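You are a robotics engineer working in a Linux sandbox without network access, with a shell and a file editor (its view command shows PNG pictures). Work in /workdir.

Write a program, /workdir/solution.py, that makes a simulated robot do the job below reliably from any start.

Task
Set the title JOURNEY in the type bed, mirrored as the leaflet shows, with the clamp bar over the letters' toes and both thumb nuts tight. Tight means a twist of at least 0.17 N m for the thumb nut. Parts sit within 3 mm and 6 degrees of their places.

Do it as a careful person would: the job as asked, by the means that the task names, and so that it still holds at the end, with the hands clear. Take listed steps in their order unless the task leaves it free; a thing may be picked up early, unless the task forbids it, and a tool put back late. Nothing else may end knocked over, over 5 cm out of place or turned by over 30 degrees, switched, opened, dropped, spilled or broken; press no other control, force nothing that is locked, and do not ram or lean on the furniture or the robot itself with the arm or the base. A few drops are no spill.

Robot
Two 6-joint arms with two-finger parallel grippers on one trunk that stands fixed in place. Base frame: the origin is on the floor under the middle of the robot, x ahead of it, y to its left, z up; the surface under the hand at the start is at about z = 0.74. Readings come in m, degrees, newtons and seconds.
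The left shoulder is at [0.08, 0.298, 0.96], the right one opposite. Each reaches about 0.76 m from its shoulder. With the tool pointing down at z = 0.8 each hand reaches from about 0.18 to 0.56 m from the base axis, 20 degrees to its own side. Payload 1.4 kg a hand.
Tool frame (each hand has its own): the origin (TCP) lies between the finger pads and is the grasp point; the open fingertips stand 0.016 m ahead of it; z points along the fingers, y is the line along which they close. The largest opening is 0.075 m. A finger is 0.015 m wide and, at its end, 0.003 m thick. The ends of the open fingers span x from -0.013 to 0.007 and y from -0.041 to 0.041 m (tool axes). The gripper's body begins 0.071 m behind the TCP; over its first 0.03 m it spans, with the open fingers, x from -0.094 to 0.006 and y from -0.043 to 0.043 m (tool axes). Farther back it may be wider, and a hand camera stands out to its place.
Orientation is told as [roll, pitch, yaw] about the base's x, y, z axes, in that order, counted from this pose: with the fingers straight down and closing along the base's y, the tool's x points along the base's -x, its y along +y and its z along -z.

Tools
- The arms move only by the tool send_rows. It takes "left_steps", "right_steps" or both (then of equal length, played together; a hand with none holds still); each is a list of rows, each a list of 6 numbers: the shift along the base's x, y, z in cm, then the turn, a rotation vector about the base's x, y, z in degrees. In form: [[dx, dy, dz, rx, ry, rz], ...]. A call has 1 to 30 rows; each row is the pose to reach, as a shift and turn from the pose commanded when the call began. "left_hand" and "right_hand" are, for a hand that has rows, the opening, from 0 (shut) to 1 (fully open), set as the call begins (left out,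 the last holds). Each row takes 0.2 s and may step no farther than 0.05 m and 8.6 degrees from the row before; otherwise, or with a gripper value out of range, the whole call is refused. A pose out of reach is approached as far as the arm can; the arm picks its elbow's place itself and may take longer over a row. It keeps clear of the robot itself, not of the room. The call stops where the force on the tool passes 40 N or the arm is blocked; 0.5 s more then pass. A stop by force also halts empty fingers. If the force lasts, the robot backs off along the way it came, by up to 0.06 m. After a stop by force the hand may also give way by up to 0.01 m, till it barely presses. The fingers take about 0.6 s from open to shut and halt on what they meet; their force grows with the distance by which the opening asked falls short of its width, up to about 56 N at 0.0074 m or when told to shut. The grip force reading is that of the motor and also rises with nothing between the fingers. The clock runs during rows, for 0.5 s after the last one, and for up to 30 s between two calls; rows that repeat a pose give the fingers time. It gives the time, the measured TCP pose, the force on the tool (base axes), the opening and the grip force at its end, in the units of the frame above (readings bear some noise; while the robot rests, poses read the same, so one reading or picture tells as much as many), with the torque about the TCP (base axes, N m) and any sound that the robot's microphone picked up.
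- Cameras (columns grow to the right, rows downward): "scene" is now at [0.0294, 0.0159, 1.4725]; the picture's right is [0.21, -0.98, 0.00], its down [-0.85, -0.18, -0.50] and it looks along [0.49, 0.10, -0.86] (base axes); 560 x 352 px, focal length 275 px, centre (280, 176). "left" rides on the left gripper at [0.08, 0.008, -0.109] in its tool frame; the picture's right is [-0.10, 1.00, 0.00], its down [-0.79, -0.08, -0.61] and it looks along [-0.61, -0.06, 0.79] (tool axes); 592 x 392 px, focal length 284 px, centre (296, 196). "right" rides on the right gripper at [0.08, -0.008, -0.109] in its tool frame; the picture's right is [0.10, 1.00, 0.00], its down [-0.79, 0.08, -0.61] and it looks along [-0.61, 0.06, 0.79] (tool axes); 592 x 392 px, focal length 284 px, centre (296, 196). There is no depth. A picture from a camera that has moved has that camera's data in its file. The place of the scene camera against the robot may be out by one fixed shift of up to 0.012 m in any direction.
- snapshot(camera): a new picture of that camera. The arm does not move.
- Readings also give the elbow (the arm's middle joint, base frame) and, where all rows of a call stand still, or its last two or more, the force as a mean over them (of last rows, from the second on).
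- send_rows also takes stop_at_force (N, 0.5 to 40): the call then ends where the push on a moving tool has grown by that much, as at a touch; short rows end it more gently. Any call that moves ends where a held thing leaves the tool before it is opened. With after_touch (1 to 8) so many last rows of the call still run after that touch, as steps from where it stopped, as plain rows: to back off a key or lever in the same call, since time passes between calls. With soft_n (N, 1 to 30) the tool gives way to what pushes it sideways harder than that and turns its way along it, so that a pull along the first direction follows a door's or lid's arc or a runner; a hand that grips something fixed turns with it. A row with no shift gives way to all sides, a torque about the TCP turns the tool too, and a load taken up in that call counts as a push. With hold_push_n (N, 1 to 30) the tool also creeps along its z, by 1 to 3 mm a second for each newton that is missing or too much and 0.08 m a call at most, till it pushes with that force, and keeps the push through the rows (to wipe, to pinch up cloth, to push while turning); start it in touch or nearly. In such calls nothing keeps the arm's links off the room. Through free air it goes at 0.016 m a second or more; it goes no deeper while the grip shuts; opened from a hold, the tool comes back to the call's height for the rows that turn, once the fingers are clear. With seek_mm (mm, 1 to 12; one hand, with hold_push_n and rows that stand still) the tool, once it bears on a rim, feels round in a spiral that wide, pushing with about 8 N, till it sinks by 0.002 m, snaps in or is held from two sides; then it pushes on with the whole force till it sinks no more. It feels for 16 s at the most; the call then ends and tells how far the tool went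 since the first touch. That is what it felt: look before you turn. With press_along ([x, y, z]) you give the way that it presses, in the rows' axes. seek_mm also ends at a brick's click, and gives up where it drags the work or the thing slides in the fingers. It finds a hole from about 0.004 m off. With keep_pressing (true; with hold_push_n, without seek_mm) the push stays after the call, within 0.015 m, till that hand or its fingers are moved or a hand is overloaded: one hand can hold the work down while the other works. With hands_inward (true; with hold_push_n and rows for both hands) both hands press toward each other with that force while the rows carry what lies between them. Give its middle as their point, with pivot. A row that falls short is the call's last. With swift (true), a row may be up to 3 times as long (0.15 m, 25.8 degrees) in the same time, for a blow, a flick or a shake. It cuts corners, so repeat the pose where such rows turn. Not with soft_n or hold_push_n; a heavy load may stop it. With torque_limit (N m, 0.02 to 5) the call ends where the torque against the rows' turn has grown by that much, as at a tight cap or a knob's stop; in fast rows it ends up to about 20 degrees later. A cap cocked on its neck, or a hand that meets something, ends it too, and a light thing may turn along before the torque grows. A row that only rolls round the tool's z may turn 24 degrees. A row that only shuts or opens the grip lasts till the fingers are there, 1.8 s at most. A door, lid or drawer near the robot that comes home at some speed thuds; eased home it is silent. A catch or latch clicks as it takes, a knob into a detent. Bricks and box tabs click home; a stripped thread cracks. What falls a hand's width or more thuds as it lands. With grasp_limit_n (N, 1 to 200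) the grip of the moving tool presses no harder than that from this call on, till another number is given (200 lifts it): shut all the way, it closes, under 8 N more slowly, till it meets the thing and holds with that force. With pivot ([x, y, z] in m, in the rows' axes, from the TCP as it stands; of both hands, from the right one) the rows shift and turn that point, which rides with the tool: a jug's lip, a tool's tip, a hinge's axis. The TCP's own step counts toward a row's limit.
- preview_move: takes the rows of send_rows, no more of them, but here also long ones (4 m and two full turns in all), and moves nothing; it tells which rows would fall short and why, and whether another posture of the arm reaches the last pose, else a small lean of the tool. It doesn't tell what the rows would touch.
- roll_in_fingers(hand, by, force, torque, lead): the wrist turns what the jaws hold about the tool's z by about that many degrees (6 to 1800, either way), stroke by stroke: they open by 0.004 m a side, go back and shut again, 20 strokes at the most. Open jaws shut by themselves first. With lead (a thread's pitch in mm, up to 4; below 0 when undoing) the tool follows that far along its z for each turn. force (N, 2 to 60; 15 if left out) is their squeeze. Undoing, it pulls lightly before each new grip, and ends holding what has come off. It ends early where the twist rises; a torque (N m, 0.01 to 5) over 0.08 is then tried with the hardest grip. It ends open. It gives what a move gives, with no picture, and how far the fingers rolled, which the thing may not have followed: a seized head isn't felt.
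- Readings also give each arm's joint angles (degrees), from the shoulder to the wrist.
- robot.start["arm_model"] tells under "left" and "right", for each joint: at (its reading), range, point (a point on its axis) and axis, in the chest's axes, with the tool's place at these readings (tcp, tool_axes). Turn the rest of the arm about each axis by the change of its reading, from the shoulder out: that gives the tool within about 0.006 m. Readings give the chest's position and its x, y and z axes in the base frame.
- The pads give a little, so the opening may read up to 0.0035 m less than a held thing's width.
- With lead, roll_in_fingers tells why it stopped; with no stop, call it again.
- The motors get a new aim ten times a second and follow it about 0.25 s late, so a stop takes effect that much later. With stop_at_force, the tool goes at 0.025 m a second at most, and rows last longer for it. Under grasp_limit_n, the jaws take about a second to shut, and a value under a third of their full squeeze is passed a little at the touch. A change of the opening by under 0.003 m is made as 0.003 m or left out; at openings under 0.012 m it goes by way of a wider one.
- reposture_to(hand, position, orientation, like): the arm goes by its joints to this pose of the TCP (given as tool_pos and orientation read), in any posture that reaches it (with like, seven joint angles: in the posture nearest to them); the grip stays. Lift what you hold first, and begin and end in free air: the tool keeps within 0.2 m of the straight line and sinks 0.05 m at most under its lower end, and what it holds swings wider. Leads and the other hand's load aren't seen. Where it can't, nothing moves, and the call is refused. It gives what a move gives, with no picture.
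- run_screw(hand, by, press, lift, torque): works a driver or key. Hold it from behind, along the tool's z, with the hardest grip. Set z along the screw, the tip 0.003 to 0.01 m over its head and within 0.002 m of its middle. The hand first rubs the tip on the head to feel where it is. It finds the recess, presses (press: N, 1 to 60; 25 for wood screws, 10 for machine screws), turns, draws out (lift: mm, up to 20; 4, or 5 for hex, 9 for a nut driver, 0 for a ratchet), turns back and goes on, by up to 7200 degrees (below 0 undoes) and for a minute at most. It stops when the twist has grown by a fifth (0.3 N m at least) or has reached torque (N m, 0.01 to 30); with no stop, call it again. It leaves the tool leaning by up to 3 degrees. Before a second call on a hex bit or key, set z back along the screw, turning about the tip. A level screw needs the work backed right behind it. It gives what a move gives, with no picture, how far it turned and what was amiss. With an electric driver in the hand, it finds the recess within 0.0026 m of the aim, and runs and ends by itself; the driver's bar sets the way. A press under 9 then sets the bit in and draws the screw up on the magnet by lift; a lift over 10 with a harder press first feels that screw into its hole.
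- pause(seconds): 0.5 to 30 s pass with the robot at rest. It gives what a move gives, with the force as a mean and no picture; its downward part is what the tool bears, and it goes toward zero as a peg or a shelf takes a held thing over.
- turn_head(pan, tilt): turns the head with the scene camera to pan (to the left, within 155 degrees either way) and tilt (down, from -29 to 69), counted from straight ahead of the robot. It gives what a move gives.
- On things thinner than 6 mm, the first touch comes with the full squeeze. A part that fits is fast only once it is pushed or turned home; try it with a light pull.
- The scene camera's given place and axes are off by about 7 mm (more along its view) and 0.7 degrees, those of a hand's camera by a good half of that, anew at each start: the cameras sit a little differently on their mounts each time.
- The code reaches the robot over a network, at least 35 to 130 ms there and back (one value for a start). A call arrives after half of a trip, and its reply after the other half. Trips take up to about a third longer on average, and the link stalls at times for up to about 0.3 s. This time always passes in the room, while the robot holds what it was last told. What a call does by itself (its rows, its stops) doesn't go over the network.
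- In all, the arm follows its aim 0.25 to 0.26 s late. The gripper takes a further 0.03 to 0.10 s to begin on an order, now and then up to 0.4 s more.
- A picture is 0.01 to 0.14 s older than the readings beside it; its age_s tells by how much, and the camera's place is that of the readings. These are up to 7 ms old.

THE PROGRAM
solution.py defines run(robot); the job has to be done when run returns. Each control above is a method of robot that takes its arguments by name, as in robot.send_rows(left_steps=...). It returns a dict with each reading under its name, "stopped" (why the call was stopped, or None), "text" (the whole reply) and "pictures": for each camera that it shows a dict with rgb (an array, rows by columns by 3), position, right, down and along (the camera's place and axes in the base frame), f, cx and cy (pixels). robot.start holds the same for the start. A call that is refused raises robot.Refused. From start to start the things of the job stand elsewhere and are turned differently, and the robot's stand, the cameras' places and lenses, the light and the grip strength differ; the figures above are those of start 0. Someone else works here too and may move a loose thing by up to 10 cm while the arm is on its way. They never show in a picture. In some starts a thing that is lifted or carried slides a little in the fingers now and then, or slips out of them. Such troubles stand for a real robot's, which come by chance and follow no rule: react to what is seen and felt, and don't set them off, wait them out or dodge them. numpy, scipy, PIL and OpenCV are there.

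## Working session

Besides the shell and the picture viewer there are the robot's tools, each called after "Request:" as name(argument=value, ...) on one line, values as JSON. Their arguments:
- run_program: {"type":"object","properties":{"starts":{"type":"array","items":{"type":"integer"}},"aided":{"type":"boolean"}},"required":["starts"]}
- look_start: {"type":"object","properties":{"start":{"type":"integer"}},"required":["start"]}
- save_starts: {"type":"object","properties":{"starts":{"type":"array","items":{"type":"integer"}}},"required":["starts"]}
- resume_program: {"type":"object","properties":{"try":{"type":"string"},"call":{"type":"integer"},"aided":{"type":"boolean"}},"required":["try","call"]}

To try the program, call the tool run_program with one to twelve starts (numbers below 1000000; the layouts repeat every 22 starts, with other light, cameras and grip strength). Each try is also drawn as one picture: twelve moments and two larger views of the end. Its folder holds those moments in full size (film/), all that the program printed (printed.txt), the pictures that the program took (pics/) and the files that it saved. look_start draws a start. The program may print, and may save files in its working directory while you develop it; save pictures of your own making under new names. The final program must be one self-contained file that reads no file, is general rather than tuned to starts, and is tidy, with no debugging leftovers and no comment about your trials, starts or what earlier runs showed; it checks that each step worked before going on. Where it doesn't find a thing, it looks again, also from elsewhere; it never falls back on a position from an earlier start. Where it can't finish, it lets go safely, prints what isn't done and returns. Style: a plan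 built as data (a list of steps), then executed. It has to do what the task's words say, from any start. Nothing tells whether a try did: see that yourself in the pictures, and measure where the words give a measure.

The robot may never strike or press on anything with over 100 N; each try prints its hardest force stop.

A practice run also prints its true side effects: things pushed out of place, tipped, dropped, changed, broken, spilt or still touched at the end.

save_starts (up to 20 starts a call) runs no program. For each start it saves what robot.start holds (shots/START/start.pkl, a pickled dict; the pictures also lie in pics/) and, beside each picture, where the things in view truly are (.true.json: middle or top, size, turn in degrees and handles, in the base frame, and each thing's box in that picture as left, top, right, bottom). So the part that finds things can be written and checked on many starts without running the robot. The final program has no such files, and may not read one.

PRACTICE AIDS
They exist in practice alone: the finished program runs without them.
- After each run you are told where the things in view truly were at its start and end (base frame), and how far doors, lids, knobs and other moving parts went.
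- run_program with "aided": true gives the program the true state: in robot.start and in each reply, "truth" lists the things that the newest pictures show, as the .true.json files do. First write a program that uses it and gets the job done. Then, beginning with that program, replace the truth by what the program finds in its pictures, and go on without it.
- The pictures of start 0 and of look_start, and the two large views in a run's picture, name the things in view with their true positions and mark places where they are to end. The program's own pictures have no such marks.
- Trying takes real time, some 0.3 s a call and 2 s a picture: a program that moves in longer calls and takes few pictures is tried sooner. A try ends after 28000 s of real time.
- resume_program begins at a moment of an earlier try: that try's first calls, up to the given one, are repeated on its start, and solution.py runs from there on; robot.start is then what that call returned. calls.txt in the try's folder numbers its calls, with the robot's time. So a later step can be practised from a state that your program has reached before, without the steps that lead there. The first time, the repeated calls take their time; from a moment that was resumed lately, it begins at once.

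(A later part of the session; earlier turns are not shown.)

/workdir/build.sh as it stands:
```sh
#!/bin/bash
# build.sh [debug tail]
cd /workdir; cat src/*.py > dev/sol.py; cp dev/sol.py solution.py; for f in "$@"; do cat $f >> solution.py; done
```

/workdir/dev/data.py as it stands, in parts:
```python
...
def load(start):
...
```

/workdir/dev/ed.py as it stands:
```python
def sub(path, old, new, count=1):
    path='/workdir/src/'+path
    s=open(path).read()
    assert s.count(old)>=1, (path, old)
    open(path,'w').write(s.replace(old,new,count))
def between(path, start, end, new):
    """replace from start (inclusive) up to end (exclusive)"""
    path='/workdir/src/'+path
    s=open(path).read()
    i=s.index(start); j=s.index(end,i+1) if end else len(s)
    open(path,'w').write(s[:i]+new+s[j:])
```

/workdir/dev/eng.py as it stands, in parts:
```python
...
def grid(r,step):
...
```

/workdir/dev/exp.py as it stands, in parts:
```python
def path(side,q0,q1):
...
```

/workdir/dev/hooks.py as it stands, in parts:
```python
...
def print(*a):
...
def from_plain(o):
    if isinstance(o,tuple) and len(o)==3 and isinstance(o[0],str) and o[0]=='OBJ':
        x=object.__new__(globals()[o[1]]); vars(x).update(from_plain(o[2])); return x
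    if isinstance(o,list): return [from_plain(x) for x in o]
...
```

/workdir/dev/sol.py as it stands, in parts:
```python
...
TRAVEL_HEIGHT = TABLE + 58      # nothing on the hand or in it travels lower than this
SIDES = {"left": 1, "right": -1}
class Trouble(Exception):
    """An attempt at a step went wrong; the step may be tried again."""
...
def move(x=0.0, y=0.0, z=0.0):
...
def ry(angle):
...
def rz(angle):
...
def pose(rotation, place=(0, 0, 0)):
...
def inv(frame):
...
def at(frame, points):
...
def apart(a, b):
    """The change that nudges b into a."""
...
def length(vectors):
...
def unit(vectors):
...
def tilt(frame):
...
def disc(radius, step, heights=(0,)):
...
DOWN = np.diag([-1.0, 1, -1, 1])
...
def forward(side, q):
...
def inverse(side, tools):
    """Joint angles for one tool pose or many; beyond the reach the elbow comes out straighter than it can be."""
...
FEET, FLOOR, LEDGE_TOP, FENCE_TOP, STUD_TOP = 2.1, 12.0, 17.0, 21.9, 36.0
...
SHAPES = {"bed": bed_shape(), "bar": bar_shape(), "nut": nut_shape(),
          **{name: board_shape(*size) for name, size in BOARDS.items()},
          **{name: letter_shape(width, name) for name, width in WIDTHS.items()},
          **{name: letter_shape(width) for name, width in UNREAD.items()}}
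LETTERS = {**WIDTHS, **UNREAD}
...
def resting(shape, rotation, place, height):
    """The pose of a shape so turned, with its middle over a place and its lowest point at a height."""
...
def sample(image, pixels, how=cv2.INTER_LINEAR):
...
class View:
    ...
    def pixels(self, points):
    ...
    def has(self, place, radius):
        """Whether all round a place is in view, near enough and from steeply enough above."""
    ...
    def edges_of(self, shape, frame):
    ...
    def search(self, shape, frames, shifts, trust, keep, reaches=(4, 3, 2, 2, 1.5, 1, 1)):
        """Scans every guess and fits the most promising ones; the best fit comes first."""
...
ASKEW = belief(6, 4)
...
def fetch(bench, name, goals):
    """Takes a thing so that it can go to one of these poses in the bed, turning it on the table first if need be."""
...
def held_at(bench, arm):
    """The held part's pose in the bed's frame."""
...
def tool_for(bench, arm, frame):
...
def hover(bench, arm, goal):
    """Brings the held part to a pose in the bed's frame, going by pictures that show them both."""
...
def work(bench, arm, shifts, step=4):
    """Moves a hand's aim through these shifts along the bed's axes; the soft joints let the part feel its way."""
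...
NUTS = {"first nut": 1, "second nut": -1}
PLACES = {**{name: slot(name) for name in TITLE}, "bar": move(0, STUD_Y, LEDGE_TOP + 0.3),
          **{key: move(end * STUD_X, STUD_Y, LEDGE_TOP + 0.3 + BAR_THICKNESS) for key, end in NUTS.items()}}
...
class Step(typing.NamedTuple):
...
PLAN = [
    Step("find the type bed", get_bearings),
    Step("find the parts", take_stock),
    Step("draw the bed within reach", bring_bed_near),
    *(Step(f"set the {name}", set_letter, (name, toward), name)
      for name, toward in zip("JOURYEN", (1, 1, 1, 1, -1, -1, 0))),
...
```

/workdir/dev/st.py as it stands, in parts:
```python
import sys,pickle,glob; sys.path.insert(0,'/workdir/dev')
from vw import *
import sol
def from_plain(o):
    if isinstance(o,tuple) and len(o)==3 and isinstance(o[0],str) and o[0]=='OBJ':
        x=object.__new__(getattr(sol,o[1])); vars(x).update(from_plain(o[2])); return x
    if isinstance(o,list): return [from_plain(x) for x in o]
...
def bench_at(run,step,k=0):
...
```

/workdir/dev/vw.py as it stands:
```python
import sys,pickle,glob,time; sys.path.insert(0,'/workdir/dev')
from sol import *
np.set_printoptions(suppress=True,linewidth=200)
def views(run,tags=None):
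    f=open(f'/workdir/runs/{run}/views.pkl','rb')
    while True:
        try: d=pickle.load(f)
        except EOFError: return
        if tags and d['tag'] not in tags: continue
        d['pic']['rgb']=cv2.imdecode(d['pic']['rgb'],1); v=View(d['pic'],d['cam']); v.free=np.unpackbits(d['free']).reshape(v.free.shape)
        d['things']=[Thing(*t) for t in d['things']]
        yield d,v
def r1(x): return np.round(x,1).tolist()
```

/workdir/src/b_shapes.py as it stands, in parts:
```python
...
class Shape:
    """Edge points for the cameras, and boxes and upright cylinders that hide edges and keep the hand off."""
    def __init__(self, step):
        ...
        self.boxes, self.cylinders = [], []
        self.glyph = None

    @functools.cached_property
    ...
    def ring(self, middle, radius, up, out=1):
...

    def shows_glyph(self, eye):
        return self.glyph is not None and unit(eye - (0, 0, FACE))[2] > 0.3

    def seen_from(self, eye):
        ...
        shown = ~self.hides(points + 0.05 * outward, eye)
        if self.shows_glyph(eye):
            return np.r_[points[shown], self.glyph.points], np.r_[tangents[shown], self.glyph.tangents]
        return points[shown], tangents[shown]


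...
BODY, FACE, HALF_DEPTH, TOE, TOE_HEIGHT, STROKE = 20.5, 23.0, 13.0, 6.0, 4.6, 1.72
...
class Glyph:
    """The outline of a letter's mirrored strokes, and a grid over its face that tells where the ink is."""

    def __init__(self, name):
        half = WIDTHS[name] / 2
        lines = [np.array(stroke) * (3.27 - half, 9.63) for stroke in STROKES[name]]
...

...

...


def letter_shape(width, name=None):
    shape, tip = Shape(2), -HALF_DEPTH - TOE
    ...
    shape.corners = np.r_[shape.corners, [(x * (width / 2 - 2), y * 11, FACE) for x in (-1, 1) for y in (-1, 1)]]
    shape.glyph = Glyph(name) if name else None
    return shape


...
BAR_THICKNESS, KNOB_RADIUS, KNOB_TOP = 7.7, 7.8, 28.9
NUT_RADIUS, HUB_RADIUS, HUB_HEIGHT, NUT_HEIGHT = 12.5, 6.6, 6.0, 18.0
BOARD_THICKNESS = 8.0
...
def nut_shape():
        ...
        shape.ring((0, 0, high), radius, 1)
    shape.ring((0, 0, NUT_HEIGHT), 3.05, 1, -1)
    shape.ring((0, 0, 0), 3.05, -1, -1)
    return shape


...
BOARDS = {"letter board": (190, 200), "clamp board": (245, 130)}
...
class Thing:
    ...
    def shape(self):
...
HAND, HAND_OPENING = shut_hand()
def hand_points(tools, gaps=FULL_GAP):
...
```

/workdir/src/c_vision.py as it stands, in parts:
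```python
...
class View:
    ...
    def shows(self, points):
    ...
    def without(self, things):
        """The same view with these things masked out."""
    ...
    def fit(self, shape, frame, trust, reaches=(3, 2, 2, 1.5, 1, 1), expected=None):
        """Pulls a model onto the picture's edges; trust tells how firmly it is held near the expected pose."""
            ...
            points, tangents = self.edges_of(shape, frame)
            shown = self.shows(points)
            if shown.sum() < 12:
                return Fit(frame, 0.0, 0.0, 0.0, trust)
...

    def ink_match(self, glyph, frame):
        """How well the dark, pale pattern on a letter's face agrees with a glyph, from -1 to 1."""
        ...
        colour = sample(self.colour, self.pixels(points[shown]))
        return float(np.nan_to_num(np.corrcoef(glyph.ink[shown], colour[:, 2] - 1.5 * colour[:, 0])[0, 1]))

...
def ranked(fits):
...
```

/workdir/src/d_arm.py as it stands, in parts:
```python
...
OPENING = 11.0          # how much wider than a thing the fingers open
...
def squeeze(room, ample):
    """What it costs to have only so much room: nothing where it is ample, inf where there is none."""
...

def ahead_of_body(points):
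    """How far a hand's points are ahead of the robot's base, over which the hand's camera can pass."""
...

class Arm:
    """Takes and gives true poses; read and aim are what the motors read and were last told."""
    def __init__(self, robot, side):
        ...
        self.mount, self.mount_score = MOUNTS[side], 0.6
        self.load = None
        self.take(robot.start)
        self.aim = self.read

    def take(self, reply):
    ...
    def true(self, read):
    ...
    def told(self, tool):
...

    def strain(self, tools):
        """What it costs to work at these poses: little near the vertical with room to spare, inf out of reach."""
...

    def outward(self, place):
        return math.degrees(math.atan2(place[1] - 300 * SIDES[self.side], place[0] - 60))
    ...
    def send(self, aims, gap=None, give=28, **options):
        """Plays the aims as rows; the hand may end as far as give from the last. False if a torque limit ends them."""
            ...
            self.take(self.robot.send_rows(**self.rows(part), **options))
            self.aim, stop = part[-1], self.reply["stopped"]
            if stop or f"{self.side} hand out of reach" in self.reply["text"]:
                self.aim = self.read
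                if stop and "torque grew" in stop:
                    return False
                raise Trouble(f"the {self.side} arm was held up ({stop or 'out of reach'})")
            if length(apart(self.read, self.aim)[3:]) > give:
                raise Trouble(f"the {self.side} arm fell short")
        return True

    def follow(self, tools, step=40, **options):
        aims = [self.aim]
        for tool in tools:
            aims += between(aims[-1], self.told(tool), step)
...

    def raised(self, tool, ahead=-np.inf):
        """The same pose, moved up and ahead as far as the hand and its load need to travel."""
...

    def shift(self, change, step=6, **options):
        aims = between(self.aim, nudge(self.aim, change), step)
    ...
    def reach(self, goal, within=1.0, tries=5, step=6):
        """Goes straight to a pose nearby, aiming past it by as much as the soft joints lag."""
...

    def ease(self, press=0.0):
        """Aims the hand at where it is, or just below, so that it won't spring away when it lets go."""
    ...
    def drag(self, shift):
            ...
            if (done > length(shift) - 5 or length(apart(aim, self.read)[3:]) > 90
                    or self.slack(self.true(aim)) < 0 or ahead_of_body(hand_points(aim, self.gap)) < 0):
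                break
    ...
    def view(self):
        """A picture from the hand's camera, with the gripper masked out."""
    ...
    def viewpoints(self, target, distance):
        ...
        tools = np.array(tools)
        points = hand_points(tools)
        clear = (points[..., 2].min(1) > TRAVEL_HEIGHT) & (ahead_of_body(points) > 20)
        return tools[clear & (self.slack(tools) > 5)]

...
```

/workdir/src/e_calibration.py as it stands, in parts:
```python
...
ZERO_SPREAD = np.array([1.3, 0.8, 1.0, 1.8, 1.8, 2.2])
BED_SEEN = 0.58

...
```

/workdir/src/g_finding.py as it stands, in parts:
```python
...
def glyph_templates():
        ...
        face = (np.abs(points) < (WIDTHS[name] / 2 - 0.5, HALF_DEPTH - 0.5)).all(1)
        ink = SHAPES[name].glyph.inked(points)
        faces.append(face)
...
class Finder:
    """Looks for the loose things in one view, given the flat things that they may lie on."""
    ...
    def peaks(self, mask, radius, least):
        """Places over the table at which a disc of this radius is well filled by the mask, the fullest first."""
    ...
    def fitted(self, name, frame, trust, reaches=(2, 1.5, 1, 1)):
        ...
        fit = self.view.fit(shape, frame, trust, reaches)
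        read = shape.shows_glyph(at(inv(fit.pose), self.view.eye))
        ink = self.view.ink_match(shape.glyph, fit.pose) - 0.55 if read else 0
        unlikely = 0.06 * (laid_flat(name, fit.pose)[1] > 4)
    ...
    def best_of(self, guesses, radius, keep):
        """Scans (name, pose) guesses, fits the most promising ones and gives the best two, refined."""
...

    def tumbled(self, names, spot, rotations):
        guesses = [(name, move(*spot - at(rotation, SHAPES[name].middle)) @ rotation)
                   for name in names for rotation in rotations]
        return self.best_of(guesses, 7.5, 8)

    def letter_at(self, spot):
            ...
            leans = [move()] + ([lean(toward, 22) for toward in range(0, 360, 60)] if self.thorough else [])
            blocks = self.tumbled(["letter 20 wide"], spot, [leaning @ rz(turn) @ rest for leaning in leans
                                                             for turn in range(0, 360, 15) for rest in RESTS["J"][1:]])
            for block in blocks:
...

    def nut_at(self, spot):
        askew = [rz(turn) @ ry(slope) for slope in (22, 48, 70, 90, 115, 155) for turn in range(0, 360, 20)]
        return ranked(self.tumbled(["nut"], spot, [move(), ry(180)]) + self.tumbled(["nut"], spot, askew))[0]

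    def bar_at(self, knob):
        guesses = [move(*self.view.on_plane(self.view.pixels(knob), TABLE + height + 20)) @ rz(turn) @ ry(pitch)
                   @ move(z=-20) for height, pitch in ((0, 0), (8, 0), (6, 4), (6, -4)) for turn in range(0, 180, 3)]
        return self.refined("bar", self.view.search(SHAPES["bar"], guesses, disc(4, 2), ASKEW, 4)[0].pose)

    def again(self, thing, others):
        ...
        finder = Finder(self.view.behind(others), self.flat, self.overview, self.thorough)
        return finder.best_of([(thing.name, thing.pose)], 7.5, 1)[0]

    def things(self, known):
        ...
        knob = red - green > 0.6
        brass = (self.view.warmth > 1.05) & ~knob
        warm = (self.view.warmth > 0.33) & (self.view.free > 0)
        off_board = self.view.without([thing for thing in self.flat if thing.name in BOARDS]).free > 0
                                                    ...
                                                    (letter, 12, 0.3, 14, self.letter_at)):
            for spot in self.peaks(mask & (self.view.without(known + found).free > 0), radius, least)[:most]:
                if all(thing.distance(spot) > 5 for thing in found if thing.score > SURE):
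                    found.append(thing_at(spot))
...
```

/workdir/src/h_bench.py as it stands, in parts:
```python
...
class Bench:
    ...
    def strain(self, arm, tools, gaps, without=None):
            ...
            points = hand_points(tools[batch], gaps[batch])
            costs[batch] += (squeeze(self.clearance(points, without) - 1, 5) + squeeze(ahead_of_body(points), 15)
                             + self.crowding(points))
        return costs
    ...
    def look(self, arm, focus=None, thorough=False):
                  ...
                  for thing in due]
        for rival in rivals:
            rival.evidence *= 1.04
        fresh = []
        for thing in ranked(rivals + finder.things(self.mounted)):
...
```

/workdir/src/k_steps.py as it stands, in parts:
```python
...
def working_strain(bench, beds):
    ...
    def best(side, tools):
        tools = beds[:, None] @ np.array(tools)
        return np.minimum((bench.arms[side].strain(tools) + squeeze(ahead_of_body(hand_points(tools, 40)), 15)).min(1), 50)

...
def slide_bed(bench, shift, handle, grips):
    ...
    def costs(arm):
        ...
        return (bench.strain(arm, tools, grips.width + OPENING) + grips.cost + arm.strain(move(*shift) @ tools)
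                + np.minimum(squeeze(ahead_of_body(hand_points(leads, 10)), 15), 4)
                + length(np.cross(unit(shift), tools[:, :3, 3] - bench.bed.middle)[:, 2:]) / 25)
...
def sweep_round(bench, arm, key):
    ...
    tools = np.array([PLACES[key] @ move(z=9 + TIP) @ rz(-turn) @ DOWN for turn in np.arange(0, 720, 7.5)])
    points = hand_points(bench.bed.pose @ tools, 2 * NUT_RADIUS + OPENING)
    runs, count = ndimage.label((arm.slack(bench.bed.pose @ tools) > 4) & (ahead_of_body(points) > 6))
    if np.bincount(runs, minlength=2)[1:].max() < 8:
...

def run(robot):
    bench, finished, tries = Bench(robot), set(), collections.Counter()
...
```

View /tmp/sheet.png

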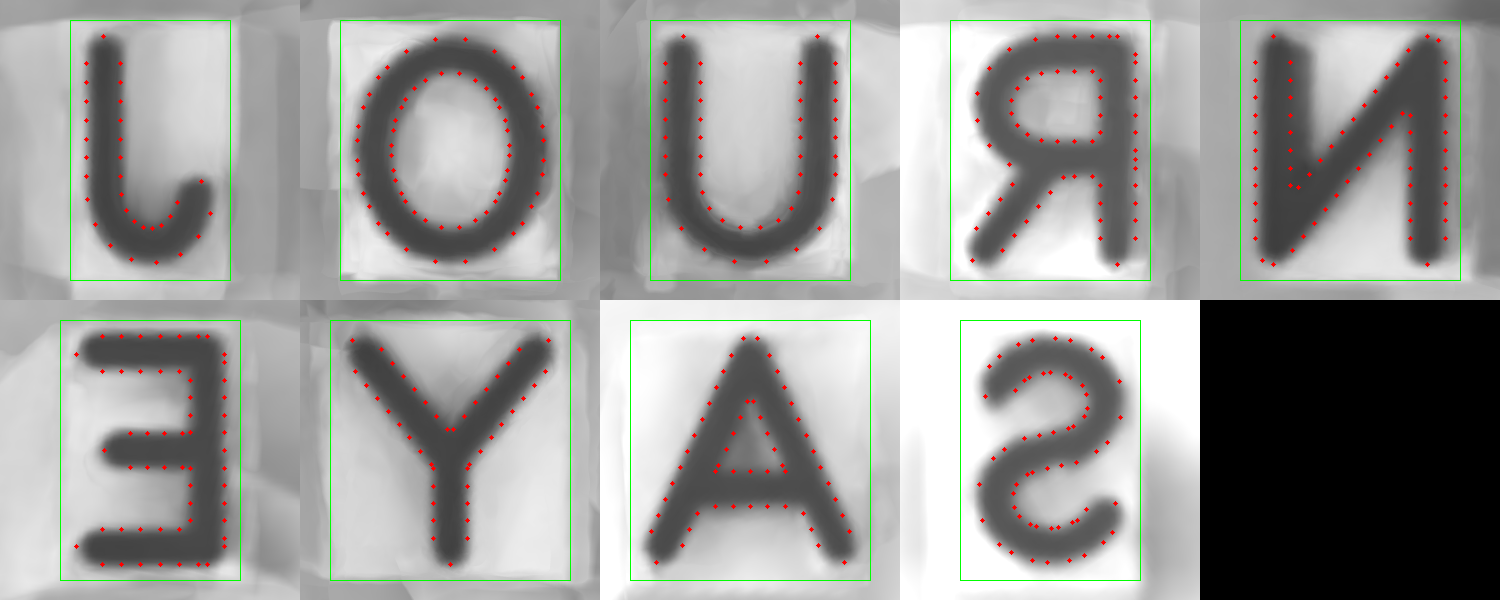

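```bash
cd /workdir && cp -r src src_025 && grep -n "ahead_of_body\|shows_glyph\|\.glyph" src/*.py | cut -c1-150; cat > /tmp/e1.py <<'E'
import sys; sys.path.insert(0,'/workdir/dev')
from ed import *
# ---- arm
between('d_arm.py','def ahead_of_body(points):','class Arm:','')
sub('d_arm.py','''        self.load = None
        self.take(robot.start)''','''        self.load = None
        self.barred = []        # poses that the arm was kept from
        self.take(robot.start)''')
between('d_arm.py','    def strain(self, tools):','    def outward(','''    def ahead_of_body(self, tools):
        """How far the hand at these poses is ahead of the robot's base, over which the hand's camera can pass."""
        near = move(240, 100 * SIDES[self.side], 780) @ DOWN
        points = hand_points(tools) + (self.told(near) - near)[:3, 3]
        over = np.maximum(points[..., 2] - 820, 0) * np.where(HAND[:, 0] > 50, 2, 0.5)
        return (points[..., 0] + over).min(-1) - 180

    def strain(self, tools):
        """What it costs to work at these poses: little near the vertical with room to spare, inf out of reach."""
        slack = np.minimum(self.slack(tools), self.slack(move(z=45) @ tools))
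        costs = squeeze(slack, 20) + np.where(tools[..., 2, 2] < -0.55, 3 * (1 + tools[..., 2, 2]), np.inf)
        for tool in self.barred:
            costs += 5 * (np.abs(tools - tool)[..., :3, :] < (0.3, 0.3, 0.2, 30)).all((-2, -1))
        return costs

''')
between('d_arm.py','            self.aim, stop = part[-1]','    def follow(','''            self.aim, stop = part[-1], self.reply["stopped"]
            if stop or f"{self.side} hand out of reach" in self.reply["text"]:
                self.aim, stop = self.read, stop or "out of reach"
            elif length(apart(self.read, self.aim)[3:]) > give:
                stop = "it fell short"
            if stop and "torque grew" in stop:
                return False
            if stop:
                self.barred.append(self.true(part[-1]))
                raise Trouble(f"the {self.side} arm was held up ({stop})")
        return True

''')
between('d_arm.py','    def raised(','    def shift(','''    def raised(self, tool, ahead=-np.inf, arch=0.0):
        """The same pose, moved up and ahead as far as the hand and its load need to travel."""
        heights = hand_points(tool)[:, 2]
        if self.load:
            heights = np.r_[heights, at(tool @ self.load.pose, self.load.shape.corners)[:, 2]]
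        lifts = [move(z=max(0, TRAVEL_HEIGHT + extra - heights.min())) for extra in (arch, arch / 2, 0)]
        tool = next((lift for lift in lifts if self.slack(lift @ tool) > 0), lifts[-1]) @ tool
        return move(max(0, ahead - self.ahead_of_body(tool))) @ tool

    def travel(self, goal, **options):
        """Goes by the joints in a low arch, starting and stopping gently, and keeps clear of the robot's body."""
        ends = [self.raised(tool) for tool in (self.true(self.aim), goal)]
        first, last = (inverse(self.side, tool) for tool in ends)
        fronts = [min(25, self.ahead_of_body(tool)) for tool in ends]
        trial = [forward(self.side, q) for q in np.linspace(first, last, 9)]
        steps = 8 * np.array([apart(a, b) for a, b in zip(trial, trial[1:])])
        count = 3 + int(max(length(steps[:, :3]).max() / 7, length(steps[:, 3:]).max() / (24 if self.load else 32),
                            np.abs(last - first)[:3].max() / 5))
        paces = np.minimum(np.arange(count + 1), np.arange(count + 1, 0, -1)).clip(0, 3)
        arch = min(25, length(ends[0][:3, 3] - ends[1][:3, 3]) / 6)
        self.follow([self.raised(forward(self.side, first + share * (last - first)), np.interp(share, (0, 1), fronts),
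                                 arch * min(1, 6 * share, 6 - 6 * share))
                     for share in paces.cumsum() / paces.sum()], **options)
        if length(apart(self.told(goal), self.aim)[3:]) > 1:
            self.follow([goal], 15)

''')
sub('d_arm.py','or self.slack(self.true(aim)) < 0 or ahead_of_body(hand_points(aim, self.gap)) < 0):','or self.slack(self.true(aim)) < 0 or self.ahead_of_body(self.true(aim)) < -5):')
sub('d_arm.py','''        points = hand_points(tools)
        clear = (points[..., 2].min(1) > TRAVEL_HEIGHT) & (ahead_of_body(points) > 20)
''','''        clear = (hand_points(tools)[..., 2].min(1) > TRAVEL_HEIGHT) & (self.ahead_of_body(tools) > 20)
''')
sub('h_bench.py','''(squeeze(self.clearance(points, without) - 1, 5) + squeeze(ahead_of_body(points), 15)
                             + self.crowding(points))''','''(squeeze(self.clearance(points, without) - 1, 5) + self.crowding(points)
                             + squeeze(arm.ahead_of_body(tools[batch]), 15))''')
sub('k_steps.py','''        tools = beds[:, None] @ np.array(tools)
        return np.minimum((bench.arms[side].strain(tools) + squeeze(ahead_of_body(hand_points(tools, 40)), 15)).min(1), 50)''','''        arm, tools = bench.arms[side], beds[:, None] @ np.array(tools)
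        return np.minimum((arm.strain(tools) + squeeze(arm.ahead_of_body(tools), 15)).min(1), 50)''')
sub('k_steps.py','squeeze(ahead_of_body(hand_points(leads, 10)), 15)','squeeze(arm.ahead_of_body(leads), 15)')
sub('k_steps.py','''    points = hand_points(bench.bed.pose @ tools, 2 * NUT_RADIUS + OPENING)
    runs, count = ndimage.label((arm.slack(bench.bed.pose @ tools) > 4) & (ahead_of_body(points) > 6))''','''    runs, _ = ndimage.label((arm.slack(bench.bed.pose @ tools) > 4) & (arm.ahead_of_body(bench.bed.pose @ tools) > 3))''')
sub('e_calibration.py','BED_SEEN = 0.58','BED_SEEN = 0.52')
# ---- marks
sub('b_shapes.py','        self.glyph = None\n','        self.marks = []\n')
sub('b_shapes.py','''    def shows_glyph(self, eye):
        return self.glyph is not None and unit(eye - (0, 0, FACE))[2] > 0.3
''','''    def mark_facing(self, eye):
        return next((mark for mark in self.marks if mark.side * unit(eye - mark.grid.mean(0))[2] > 0.3), None)
''')
sub('b_shapes.py','''        if self.shows_glyph(eye):
            return np.r_[points[shown], self.glyph.points], np.r_[tangents[shown], self.glyph.tangents]''','''        if mark := self.mark_facing(eye):
            return np.r_[points[shown], mark.points], np.r_[tangents[shown], mark.tangents]''')
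sub('b_shapes.py','''ink is."""

    def __init__(self, name):''','''ink is."""
    side = 1

    def __init__(self, name):''')
sub('b_shapes.py','''def letter_shape(''','''class Hole:
    """The dark mouth of a nut's bore on its upper or lower side, told in the same way as a glyph."""

    def __init__(self, side, height):
        rim = Shape(2)
        rim.ring((0, 0, height), BORE_RADIUS, side)
        self.side, self.points, self.tangents = side, rim.points, rim.tangents
        self.grid = disc(5.6, 0.8, [height])
        self.ink = np.clip(BORE_RADIUS + 0.5 - length(self.grid[:, :2]), 0, 1)


def letter_shape(''')
sub('b_shapes.py','shape.glyph = Glyph(name) if name else None','shape.marks = [Glyph(name)] if name else []')
sub('b_shapes.py','NUT_RADIUS, HUB_RADIUS, HUB_HEIGHT, NUT_HEIGHT = 12.5, 6.6, 6.0, 18.0','NUT_RADIUS, HUB_RADIUS, BORE_RADIUS, HUB_HEIGHT, NUT_HEIGHT = 12.5, 6.6, 3.05, 6.0, 18.0')
sub('b_shapes.py','''    shape.ring((0, 0, NUT_HEIGHT), 3.05, 1, -1)
    shape.ring((0, 0, 0), 3.05, -1, -1)
''','''    shape.marks = [Hole(1, NUT_HEIGHT), Hole(-1, 0)]
''')
between('c_vision.py','    def ink_match(','        shown = self.shows(points)\n        if shown.mean() < 0.6','''    def ink_match(self, mark, frame):
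        """How well the pattern of dark and pale agrees with a glyph or a hole, from -1 to 1."""
        points = at(frame, mark.grid)
''')
sub('c_vision.py','np.corrcoef(glyph.ink[shown]','np.corrcoef(mark.ink[shown]')
sub('g_finding.py','SHAPES[name].glyph.inked','SHAPES[name].marks[0].inked')
sub('g_finding.py','''        read = shape.shows_glyph(at(inv(fit.pose), self.view.eye))
        ink = self.view.ink_match(shape.glyph, fit.pose) - 0.55 if read else 0''','''        mark = shape.mark_facing(at(inv(fit.pose), self.view.eye))
        ink = self.view.ink_match(mark, fit.pose) - (0.75 if name == "nut" else 0.55) if mark else 0''')
sub('g_finding.py','''        return finder.best_of([(thing.name, thing.pose)], 7.5, 1)[0]''','''        same = finder.best_of([(thing.name, thing.pose)], 7.5, 1)[0]
        same.evidence *= 1.15 if thing.name == "nut" else 1.04
        return ranked([same, finder.nut_at(thing.middle)])[0] if thing.name == "nut" else same''')
sub('h_bench.py','''        for rival in rivals:
            rival.evidence *= 1.04
''','')
sub('g_finding.py','''            for spot in self.peaks(mask & (self.view.without(known + found).free > 0), radius, least)[:most]:
''','''            covers = [thing for thing in known + found if mask is not brass or thing.name == "nut"]
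            for spot in self.peaks(mask & (self.view.without(covers).free > 0), radius, least)[:most]:
''')
E
python3 /tmp/e1.py && ./build.sh && cat > /tmp/t1.py <<'E'
import sys; sys.path.insert(0,'/workdir/dev')
from st import *
run=sys.argv[1]; b=bench_at(run,99)
for d,v in views(run,['look']):
    if d['n'] in map(int,sys.argv[2:]):
        flat=[t for t in d['things'] if t.name=='bed' or t.name in BOARDS]; mounted=[t for t in d['things'] if t.score==0 and t not in flat]
        for th in (False,True):
            t0=time.time()
            print(d['n'],th,[(t.name,round(t.score,2),r1(t.middle),round(tilt(t.pose))) for t in Finder(v,flat+mounted,b.overview,th).things(mounted)],round(time.time()-t0,1))
E
OMP_NUM_THREADS=1 python3 /tmp/t1.py 025_start71 545 548 551 631 672 686 689
```

```text
src/b_shapes.py:10:        self.glyph = None
src/b_shapes.py:85:    def shows_glyph(self, eye):
src/b_shapes.py:86:        return self.glyph is not None and unit(eye - (0, 0, FACE))[2] > 0.3
src/b_shapes.py:99:        if self.shows_glyph(eye):
src/b_shapes.py:100:            return np.r_[points[shown], self.glyph.points], np.r_[tangents[shown], self.glyph.tangents]
src/b_shapes.py:159:    shape.glyph = Glyph(name) if name else None
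src/d_arm.py:14:def ahead_of_body(points):
src/d_arm.py:94:        return move(max(0, ahead - ahead_of_body(hand_points(tool)))) @ tool
src/d_arm.py:100:        fronts = [min(25, ahead_of_body(hand_points(tool))) for tool in ends]
src/d_arm.py:137:                    or self.slack(self.true(aim)) < 0 or ahead_of_body(hand_points(aim, self.gap)) < 0):
src/d_arm.py:191:        clear = (points[..., 2].min(1) > TRAVEL_HEIGHT) & (ahead_of_body(points) > 20)
src/g_finding.py:17:        ink = SHAPES[name].glyph.inked(points)
src/g_finding.py:71:        read = shape.shows_glyph(at(inv(fit.pose), self.view.eye))
src/g_finding.py:72:        ink = self.view.ink_match(shape.glyph, fit.pose) - 0.55 if read else 0
src/h_bench.py:68:            costs[batch] += (squeeze(self.clearance(points, without) - 1, 5) + squeeze(ahead_of_body(points), 15)
src/k_steps.py:62:        return np.minimum((bench.arms[side].strain(tools) + squeeze(ahead_of_body(hand_points(tools, 40)), 15)).min(1), 50)
src/k_steps.py:88:                + np.minimum(squeeze(ahead_of_body(hand_points(leads, 10)), 15), 4)
src/k_steps.py:268:    runs, count = ndimage.label((arm.slack(bench.bed.pose @ tools) > 4) & (ahead_of_body(points) > 6))
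545 False [('nut', np.float64(0.9), [459.9, -336.9, 758.2], 180)] 0.3
545 True [('nut', np.float64(0.9), [459.9, -336.9, 758.2], 180)] 0.3
548 False [('nut', np.float64(1.02), [460.0, -336.6, 754.8], 0)] 0.3
548 True [('nut', np.float64(1.02), [460.0, -336.6, 754.8], 0)] 0.2
551 False [('letter 22 wide', np.float64(0.39), [460.1, -337.0, 760.4], 110)] 0.5
551 True [('letter 16 wide', np.float64(0.43), [457.7, -332.4, 766.7], 95)] 0.7
631 False [('letter 22 wide', np.float64(0.38), [323.5, -231.7, 753.0], 110), ('letter 16 wide', np.float64(0.27), [384.3, -204.1, 751.6], 180)] 0.5
631 True [('letter 18 wide', np.float64(0.36), [323.0, -229.4, 759.1], 94), ('letter 24 wide', np.float64(0.35), [371.2, -205.3, 758.9], 97)] 1.3
672 False [('nut', np.float64(0.3), [375.7, -136.7, 774.4], 180)] 0.3
672 True [('nut', np.float64(0.3), [375.7, -136.7, 774.4], 180)] 0.2
686 False [('A', np.float64(0.71), [437.1, 175.7, 762.4], 0)] 0.3
686 True [('A', np.float64(0.71), [437.1, 175.7, 762.4], 0)] 0.7
689 False [('nut', np.float64(0.43), [377.4, -140.8, 780.1], 21)] 0.3
689 True [('nut', np.float64(0.43), [377.4, -140.8, 780.1], 21)] 0.2
```

```bash
cd /workdir && cat > /tmp/t2.py <<'E'
import sys; sys.path.insert(0,'/workdir/dev')
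from st import *
import collections
acc=collections.defaultdict(list)
for s in (67,70,71,72,73,74):
  for d,v in views(f'025_start{s}',['look']):
    for t in d['things']:
        if (t.name=='nut' or t.name in LETTERS) and t.score>.68 and v.has(t.middle,14):
            c=sample(v.colour,v.pixels(t.middle+disc(9,1.5)))-25
            acc[t.name=='nut'].append([np.percentile(np.log((c[:,0]+o)/(c[:,2]+o)),40 if t.name=='nut' else 70) for o in (25,12,5)]+[np.percentile(np.log((c[:,1]+8)/(c[:,2]+8)),40 if t.name=='nut' else 70)])
for k in acc: print(k,len(acc[k])); print(np.percentile(acc[k],[0,2,10,50,90,98,100],axis=0).round(2).T)
run='025_start71'; b=bench_at(run,99); ims=[]
for d,v in views(run,['look']):
    if d['n'] in (672,689):
        flat=[t for t in d['things'] if t.name=='bed' or t.name in BOARDS]; mounted=[t for t in d['things'] if t.score==0 and t not in flat]
        F=Finder(v,flat+mounted,b.overview,True); t=F.things(mounted)[0]
        sp=F.peaks(v.warmth>1.05,12,.4); print(np.round(sp))
        spot=np.array([378,-137,778.])
        G=[resting(SHAPES['nut'],rz(a)@ry(sl),spot,765) for sl in range(0,181,15) for a in range(0,360,20)]
        f=v.search(SHAPES['nut'],G,disc(9,1.5),ASKEW,12)[0]; print(f.score,f.evidence,r1(at(f.pose,(0,0,9))),tilt(f.pose))
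        for P in (t.pose,f.pose):
            im=cv2.resize(d['pic']['rgb'][...,::-1],None,fx=5,fy=5,interpolation=cv2.INTER_CUBIC)
            for u in v.pixels(v.edges_of(t.shape,P)[0]): cv2.circle(im,tuple(np.round((u+.5)*5).astype(int).tolist()),1,(0,255,0),-1)
            ims.append(cv2.getRectSubPix(im,(330,330),tuple(map(float,v.pixels(spot)*5))))
cv2.imwrite('/tmp/sheet.png',np.hstack(ims))
E
OMP_NUM_THREADS=1 python3 /tmp/t2.py
```

```text
True 33
[[1.   1.01 1.04 1.3  1.41 1.51 1.54]
 [1.42 1.43 1.45 1.6  1.72 1.79 1.84]
 [1.53 1.6  1.78 1.88 2.   2.06 2.08]
 [1.22 1.23 1.27 1.36 1.46 1.51 1.54]]
False 315
[[0.45 0.5  0.54 0.64 0.72 0.77 0.83]
 [0.48 0.58 0.61 0.73 0.84 0.92 0.98]
 [0.5  0.62 0.67 0.79 0.91 1.03 1.13]
 [0.31 0.39 0.41 0.5  0.58 0.63 0.67]]
[[ 378. -140.  777.]]
0.5914556995430924 34.24983736593052 [378.6, -141.3, 778.1] 14.439190047054648
[[ 341.   66.  773.]
 [ 379. -140.  777.]]
0.5929271913708749 32.84902709648549 [375.8, -141.8, 778.7] 5.705800836915599
```

View /tmp/sheet.png

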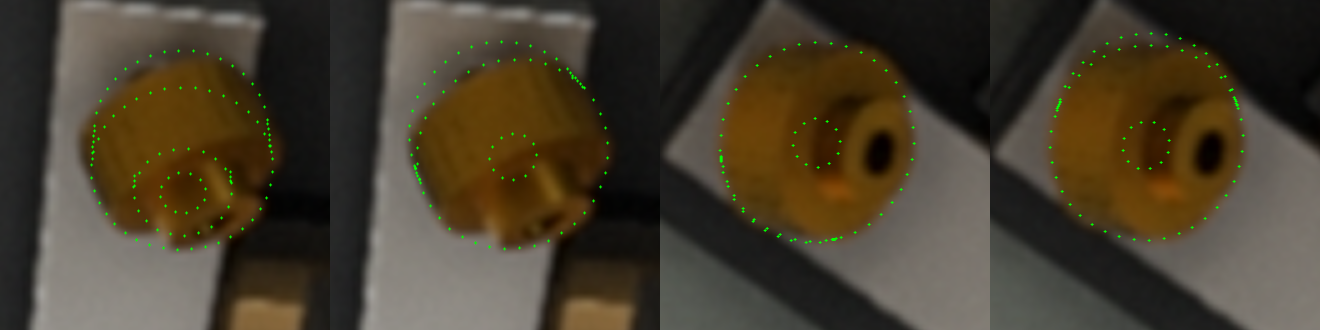

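```bash
cd /workdir && cat > /tmp/e2.py <<'E'
import sys; sys.path.insert(0,'/workdir/dev')
from ed import *
sub('g_finding.py','''    def tumbled(self, names, spot, rotations):
        guesses = [(name, move(*spot - at(rotation, SHAPES[name].middle)) @ rotation)
                   for name in names for rotation in rotations]
        return self.best_of(guesses, 7.5, 8)''','''    def tumbled(self, name, spot, rotations, radius=7.5, keep=8):
        middle = SHAPES[name].middle
        return self.best_of([(name, move(*spot - at(turn, middle)) @ turn) for turn in rotations], radius, keep)''')
sub('g_finding.py','''self.tumbled(["letter 20 wide"], spot, [leaning @ rz(turn) @ rest for leaning in leans
                                                             for''','''self.tumbled("letter 20 wide", spot, [leaning @ rz(turn) @ rest for leaning in leans
                                                           for''')
between('g_finding.py','    def nut_at(','    def bar_at(','''    def nut_at(self, spot):
        found = self.tumbled("nut", spot, [move(), ry(180)])
        if found[0].score < 0.85:
            askew = [rz(turn) @ ry(slope) for slope in (22, 48, 68, 90, 112, 135, 158) for turn in range(0, 360, 20)]
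            found += self.tumbled("nut", spot, askew, 3, len(askew))
        return ranked(found)[0]

''')
sub('g_finding.py','''        brass = (self.view.warmth > 1.05) & ~knob
''','''        brass = (self.view.colour[..., 1] - 17) > 2.6 * (self.view.colour[..., 2] - 17)
''')
E
python3 /tmp/e2.py && ./build.sh; OMP_NUM_THREADS=1 python3 /tmp/t1.py 025_start71 545 548 551 631 672 686 689;  OMP_NUM_THREADS=1 python3 /tmp/t1.py 025_start67 52 55 58; ls dev; ls shots | wc -l
```

```text
545 False [('nut', np.float64(0.9), [459.9, -336.9, 758.2], 180)] 0.2
545 True [('nut', np.float64(0.9), [459.9, -336.9, 758.2], 180)] 0.1
548 False [('nut', np.float64(1.02), [460.0, -336.6, 754.9], 0)] 0.1
548 True [('nut', np.float64(1.02), [460.0, -336.6, 754.9], 0)] 0.1
551 False [('nut', np.float64(0.9), [460.8, -337.8, 755.9], 180)] 0.1
551 True [('nut', np.float64(0.9), [460.8, -337.8, 755.9], 180)] 0.1
631 False [('nut', np.float64(0.86), [330.4, -229.6, 748.3], 180), ('letter 16 wide', np.float64(0.27), [384.3, -204.1, 751.6], 180)] 0.5
631 True [('nut', np.float64(0.86), [330.4, -229.6, 748.3], 180), ('letter 24 wide', np.float64(0.35), [371.2, -205.3, 758.9], 97)] 0.7
672 False [('nut', np.float64(0.65), [375.3, -138.1, 778.6], 137)] 0.9
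672 True [('nut', np.float64(0.65), [375.3, -138.1, 778.6], 137)] 0.8
686 False [('A', np.float64(0.71), [437.1, 175.7, 762.4], 0)] 0.3
686 True [('A', np.float64(0.71), [437.1, 175.7, 762.4], 0)] 0.7
689 False [('nut', np.float64(0.82), [375.2, -139.5, 780.0], 136)] 0.8
689 True [('nut', np.float64(0.82), [375.2, -139.5, 780.0], 136)] 0.8
52 False [('nut', np.float64(0.8), [504.8, -258.2, 751.8], 90)] 0.7
52 True [('nut', np.float64(0.8), [504.8, -258.2, 751.8], 90)] 0.7
55 False [('nut', np.float64(0.9), [543.7, -446.4, 758.1], 0), ('letter 20 wide', np.float64(0.37), [542.7, -473.0, 759.0], 90), ('letter 24 wide', np.float64(0.45), [457.4, -501.1, 758.4], 110)] 0.6
55 True [('nut', np.float64(0.9), [543.7, -446.4, 758.1], 0), ('letter 20 wide', np.float64(0.51), [545.7, -474.4, 761.5], 132), ('letter 24 wide', np.float64(0.4), [453.7, -502.1, 757.9], 112)] 0.9
58 False [('bar', np.float64(0.83), [490.2, -510.5, 765.1], 0), ('nut', np.float64(0.92), [544.0, -444.8, 758.1], 0), ('letter 16 wide', np.float64(0.44), [544.8, -473.0, 760.4], 180)] 0.4
58 True [('bar', np.float64(0.83), [490.2, -510.5, 765.1], 0), ('nut', np.float64(0.92), [544.0, -444.8, 758.1], 0), ('letter 18 wide', np.float64(0.45), [541.5, -473.3, 762.3], 168)] 0.6
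ba.py
base0.py
data.py
dbg.py
ed.py
eng.py
exp.py
hand.py
hooks.py
kin.py
mont.py
probe.py
sheet.py
sol.py
st.py
tr.sh
trace.py
vw.py
24
```

```bash
cd /workdir && cat > /tmp/e3.py <<'E'
import sys; sys.path.insert(0,'/workdir/dev')
from ed import *
sub('d_arm.py','''    def ease(self''','''    def dab(self, shift, lift):
        """Lifts the hand and lowers it a little aside, always from one side, so that the joints' friction repeats."""
        aside = at(rz(self.outward(self.aim[:3, 3])), (0, 7, 0))
        up = np.array([0, 0, lift])
        aims = [move(*step) @ self.aim for step in (up, up + shift + aside, up + shift, up + shift)]
        self.send(aims + between(aims[-1], move(*shift) @ self.aim, 4) + [move(*shift) @ self.aim])

    def ease(self''')
E
python3 /tmp/e3.py; sed -i 's/^def from_plain(o):$/def from_plain(o):/; s/x=object.__new__(globals()\[o\[1\]\]); vars(x).update(from_plain(o\[2\])); return x/x=object.__new__(globals()[o[1]]); vars(x).update(dict(barred=[]) if o[1]=="Arm" else {}); vars(x).update(from_plain(o[2])); return x/' dev/hooks.py; sed -i 's/x=object.__new__(getattr(sol,o\[1\])); vars(x)/x=object.__new__(getattr(sol,o[1])); x.barred=[]; vars(x)/' dev/st.py
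ls runs/025_start72/step1* runs/025_start70/step1*
cat > /tmp/opt.py <<'E'
RESUME=sorted(__import__('glob').glob('/workdir/runs/025_start72/step13_*'))[0]; STEPS=[13]
def experiment(bench,key):
    arm,goal=fetch(bench,'nut',[move(z=STUD_TOP-PLACES[key][2,3])@PLACES[key]@rz(t) for t in range(0,360,15)])
    for key in NUTS:
        goal=move(*PLACES[key][:2,3],STUD_TOP)@pose(goal)
        hover(bench,arm,move(z=18)@goal); hover(bench,arm,move(z=7)@goal)
        arm.reach(tool_for(bench,arm,move(z=4)@goal))
        work(bench,arm,[(0,0,-14)],3)
        out=[]
        for p in sorted(disc(3,1),key=length):
            miss=goal[:3,3]+p-held_at(bench,arm)[:3,3]; miss[2]=0
            arm.dab(bench.bed.pose[:3,:3]@miss,18)
            h=held_at(bench,arm)[:3,3]-goal[:3,3]; out.append(f'{p[0]:.0f},{p[1]:.0f}>{h[0]:.1f},{h[1]:.1f},z{h[2]:.1f}')
        builtins.print(key,'  '.join(out))
        arm.follow([move(z=25)@arm.tool],8)
PLAN[13]=Step('x',experiment,('first nut',))
E
./build.sh dev/hooks.py /tmp/opt.py
```

```text
runs/025_start70/step10_call319.pkl
runs/025_start70/step11_call323.pkl
runs/025_start70/step12_call350.pkl
runs/025_start70/step13_call352.pkl
runs/025_start70/step14_call383.pkl
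runs/025_start70/step15_call491.pkl
runs/025_start70/step16_call542.pkl
runs/025_start70/step17_call662.pkl
runs/025_start70/step18_call664.pkl
runs/025_start72/step10_call448.pkl
runs/025_start72/step11_call452.pkl
runs/025_start72/step12_call509.pkl
runs/025_start72/step13_call511.pkl
runs/025_start72/step13_call546.pkl
runs/025_start72/step13_call550.pkl
runs/025_start72/step13_call554.pkl
runs/025_start72/step13_call558.pkl
runs/025_start72/step13_call562.pkl
```

Request:
resume_program(try="025_start72", call=511)

```text
start 72: the program ran to its end; ended at 1103 s after 89 calls; force stops 0; side effects: type nut0 is still touched; picture: runs/027_start72/film.png
truly, at the start (base frame, m): type bed middle [0.396, 0.027, 0.758], turned -85.0 degrees; wood letter middle [0.29, 0.292, 0.752], turned -145.0 degrees; wood letter middle [0.4, 0.411, 0.751], turned -38.0 degrees; wood letter middle [0.617, 0.178, 0.75], turned 153.0 degrees; wood letter middle [0.536, 0.409, 0.75], turned -90.0 degrees; wood letter middle [0.427, 0.347, 0.76], turned 168.0 degrees; wood letter middle [0.44, 0.18, 0.756], turned 32.0 degrees; wood letter middle [0.542, 0.245, 0.76], turned 171.0 degrees; clamp bar middle [0.508, -0.24, 0.763], turned -92.0 degrees; thumb nut middle [0.433, -0.216, 0.757], turned -45.0 degrees; thumb nut middle [0.432, -0.353, 0.757], turned 151.0 degrees; clamp board middle [0.475, -0.239, 0.744], turned -92.0 degrees; spare letter middle [0.497, 0.35, 0.76], turned -87.0 degrees; letter board middle [0.5, 0.29, 0.744], turned -90.0 degrees; spare letter middle [0.433, 0.23, 0.76], turned -96.0 degrees; title leaflet middle [0.703, -0.077, 0.873], turned -93.0 degrees
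truly, at the end (base frame, m): type bed middle [0.326, 0.001, 0.758], turned -87.0 degrees; wood letter middle [0.341, -0.063, 0.764], turned -87.0 degrees; wood letter middle [0.34, -0.044, 0.764], turned -87.0 degrees; wood letter middle [0.339, -0.022, 0.764], turned -87.0 degrees; wood letter middle [0.338, -0.002, 0.764], turned -87.0 degrees; wood letter middle [0.336, 0.02, 0.764], turned -87.0 degrees; wood letter middle [0.336, 0.04, 0.764], turned -87.0 degrees; wood letter middle [0.335, 0.061, 0.764], turned -87.0 degrees; clamp bar middle [0.313, -0.001, 0.772], turned -87.0 degrees; thumb nut middle [0.303, 0.096, 0.803], turned -21.0 degrees; thumb nut middle [0.432, -0.353, 0.757], turned 151.0 degrees; spare letter middle [0.433, 0.23, 0.76], turned -96.0 degrees; letter board middle [0.5, 0.29, 0.744], turned -90.0 degrees; spare letter middle [0.497, 0.35, 0.76], turned -87.0 degrees; clamp board middle [0.475, -0.239, 0.744], turned -92.0 degrees; title leaflet middle [0.703, -0.077, 0.873], turned -93.0 degrees
first nut 0,0>-0.9,3.5,z0.9  -1,0>-0.1,-0.3,z-3.7  0,-1>0.2,-0.4,z-3.6  0,1>0.1,-0.3,z-3.7  1,0>1.1,-1.6,z1.0  -1,-1>-1.6,-0.4,z1.0  -1,1>-1.6,1.2,z0.8  1,-1>1.3,-1.7,z0.8  1,1>1.1,1.8,z0.9  -2,0>-4.0,-0.2,z0.6  0,-2>0.7,-2.3,z0.5  0,2>-0.3,1.8,z0.7  2,0>2.5,0.5,z0.7  -2,-1>-2.7,-1.7,z0.6  -2,1>-1.3,1.0,z0.5  -1,-2>-1.6,-2.2,z0.6  -1,2>-0.2,2.1,z0.5  1,-2>0.2,-2.1,z0.3  1,2>-0.2,1.9,z0.2  2,-1>2.7,-1.4,z-0.2  2,1>2.3,0.7,z-0.0  -2,-2>-1.7,-1.8,z0.2  -2,2>-2.7,4.1,z0.1  2,-2>2.7,-2.7,z0.1  2,2>2.0,0.5,z0.1  -3,0>-2.9,-0.2,z-0.0  0,-3>0.2,-0.4,z-4.7  0,3>0.8,2.0,z0.1  3,0>3.1,0.7,z0.1
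second nut 0,0>0.3,1.1,z-4.0  -1,0>-3.3,2.5,z0.9  0,-1>1.0,-3.2,z0.7  0,1>0.5,1.2,z-4.5  1,0>0.3,0.8,z-4.1  -1,-1>-0.6,-0.0,z-3.6  -1,1>-0.5,-1.5,z0.8  1,-1>1.8,-0.2,z1.1  1,1>-0.2,1.9,z-3.8  -2,0>-0.2,-0.4,z1.1  0,-2>-1.6,-1.9,z1.2  0,2>-1.3,1.6,z1.1  2,0>2.9,-1.0,z1.1  -2,-1>-2.8,-0.9,z1.5  -2,1>-2.3,1.0,z1.2  -1,-2>0.2,-2.5,z0.9  -1,2>-1.7,1.6,z1.1  1,-2>0.3,-1.0,z0.8  1,2>1.2,1.0,z0.8  2,-1>1.5,-0.9,z0.7  2,1>2.6,0.6,z0.7  -2,-2>-2.8,0.0,z0.8  -2,2>-2.9,0.4,z0.6  2,-2>4.1,-2.3,z0.5  2,2>0.7,2.9,z-4.0  -3,0>-0.2,2.4,z-3.9  0,-3>2.2,-3.6,z0.8  0,3>-3.0,1.1,z1.1  3,0>3.3,-0.4,z0.7
Done. [600]
end; wall 288 cpu 5
```

```bash
cd /workdir && sed -i 's/step.action is not check_bed/step.action != check_bed/' src/k_steps.py && python3 - <<'E'
s=open('/workdir/dev/hooks.py').read()
i=s.index('class TStep'); j=s.index('def run(robot):')
s=s[:i]+'''class Traced:
    def __init__(s,orig,fn): s.orig,s.fn=orig,fn
    def __call__(s,*a): return s.fn(*a)
    def __eq__(s,o): return o is s.orig or o is s
    def __hash__(s): return id(s)
'''+s[j:]
s=s.replace('return TStep(step,action)','return step._replace(action=Traced(step.action,action))')
open('/workdir/dev/hooks.py','w').write(s)
E
./build.sh dev/hooks.py /tmp/opt.py; python3 -c "import solution"; cat > dev/sum.sh <<'E'
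#!/bin/bash
for r in /workdir/runs/$1_*; do echo "== $(basename $r): dabs $(grep -c '# dab' $r/trace.txt) caughtF $(grep -c 'caught False' $r/trace.txt) plans $(grep -c '# plan' $r/trace.txt)"; done
E
chmod +x dev/sum.sh
```

```text
(no output)
```

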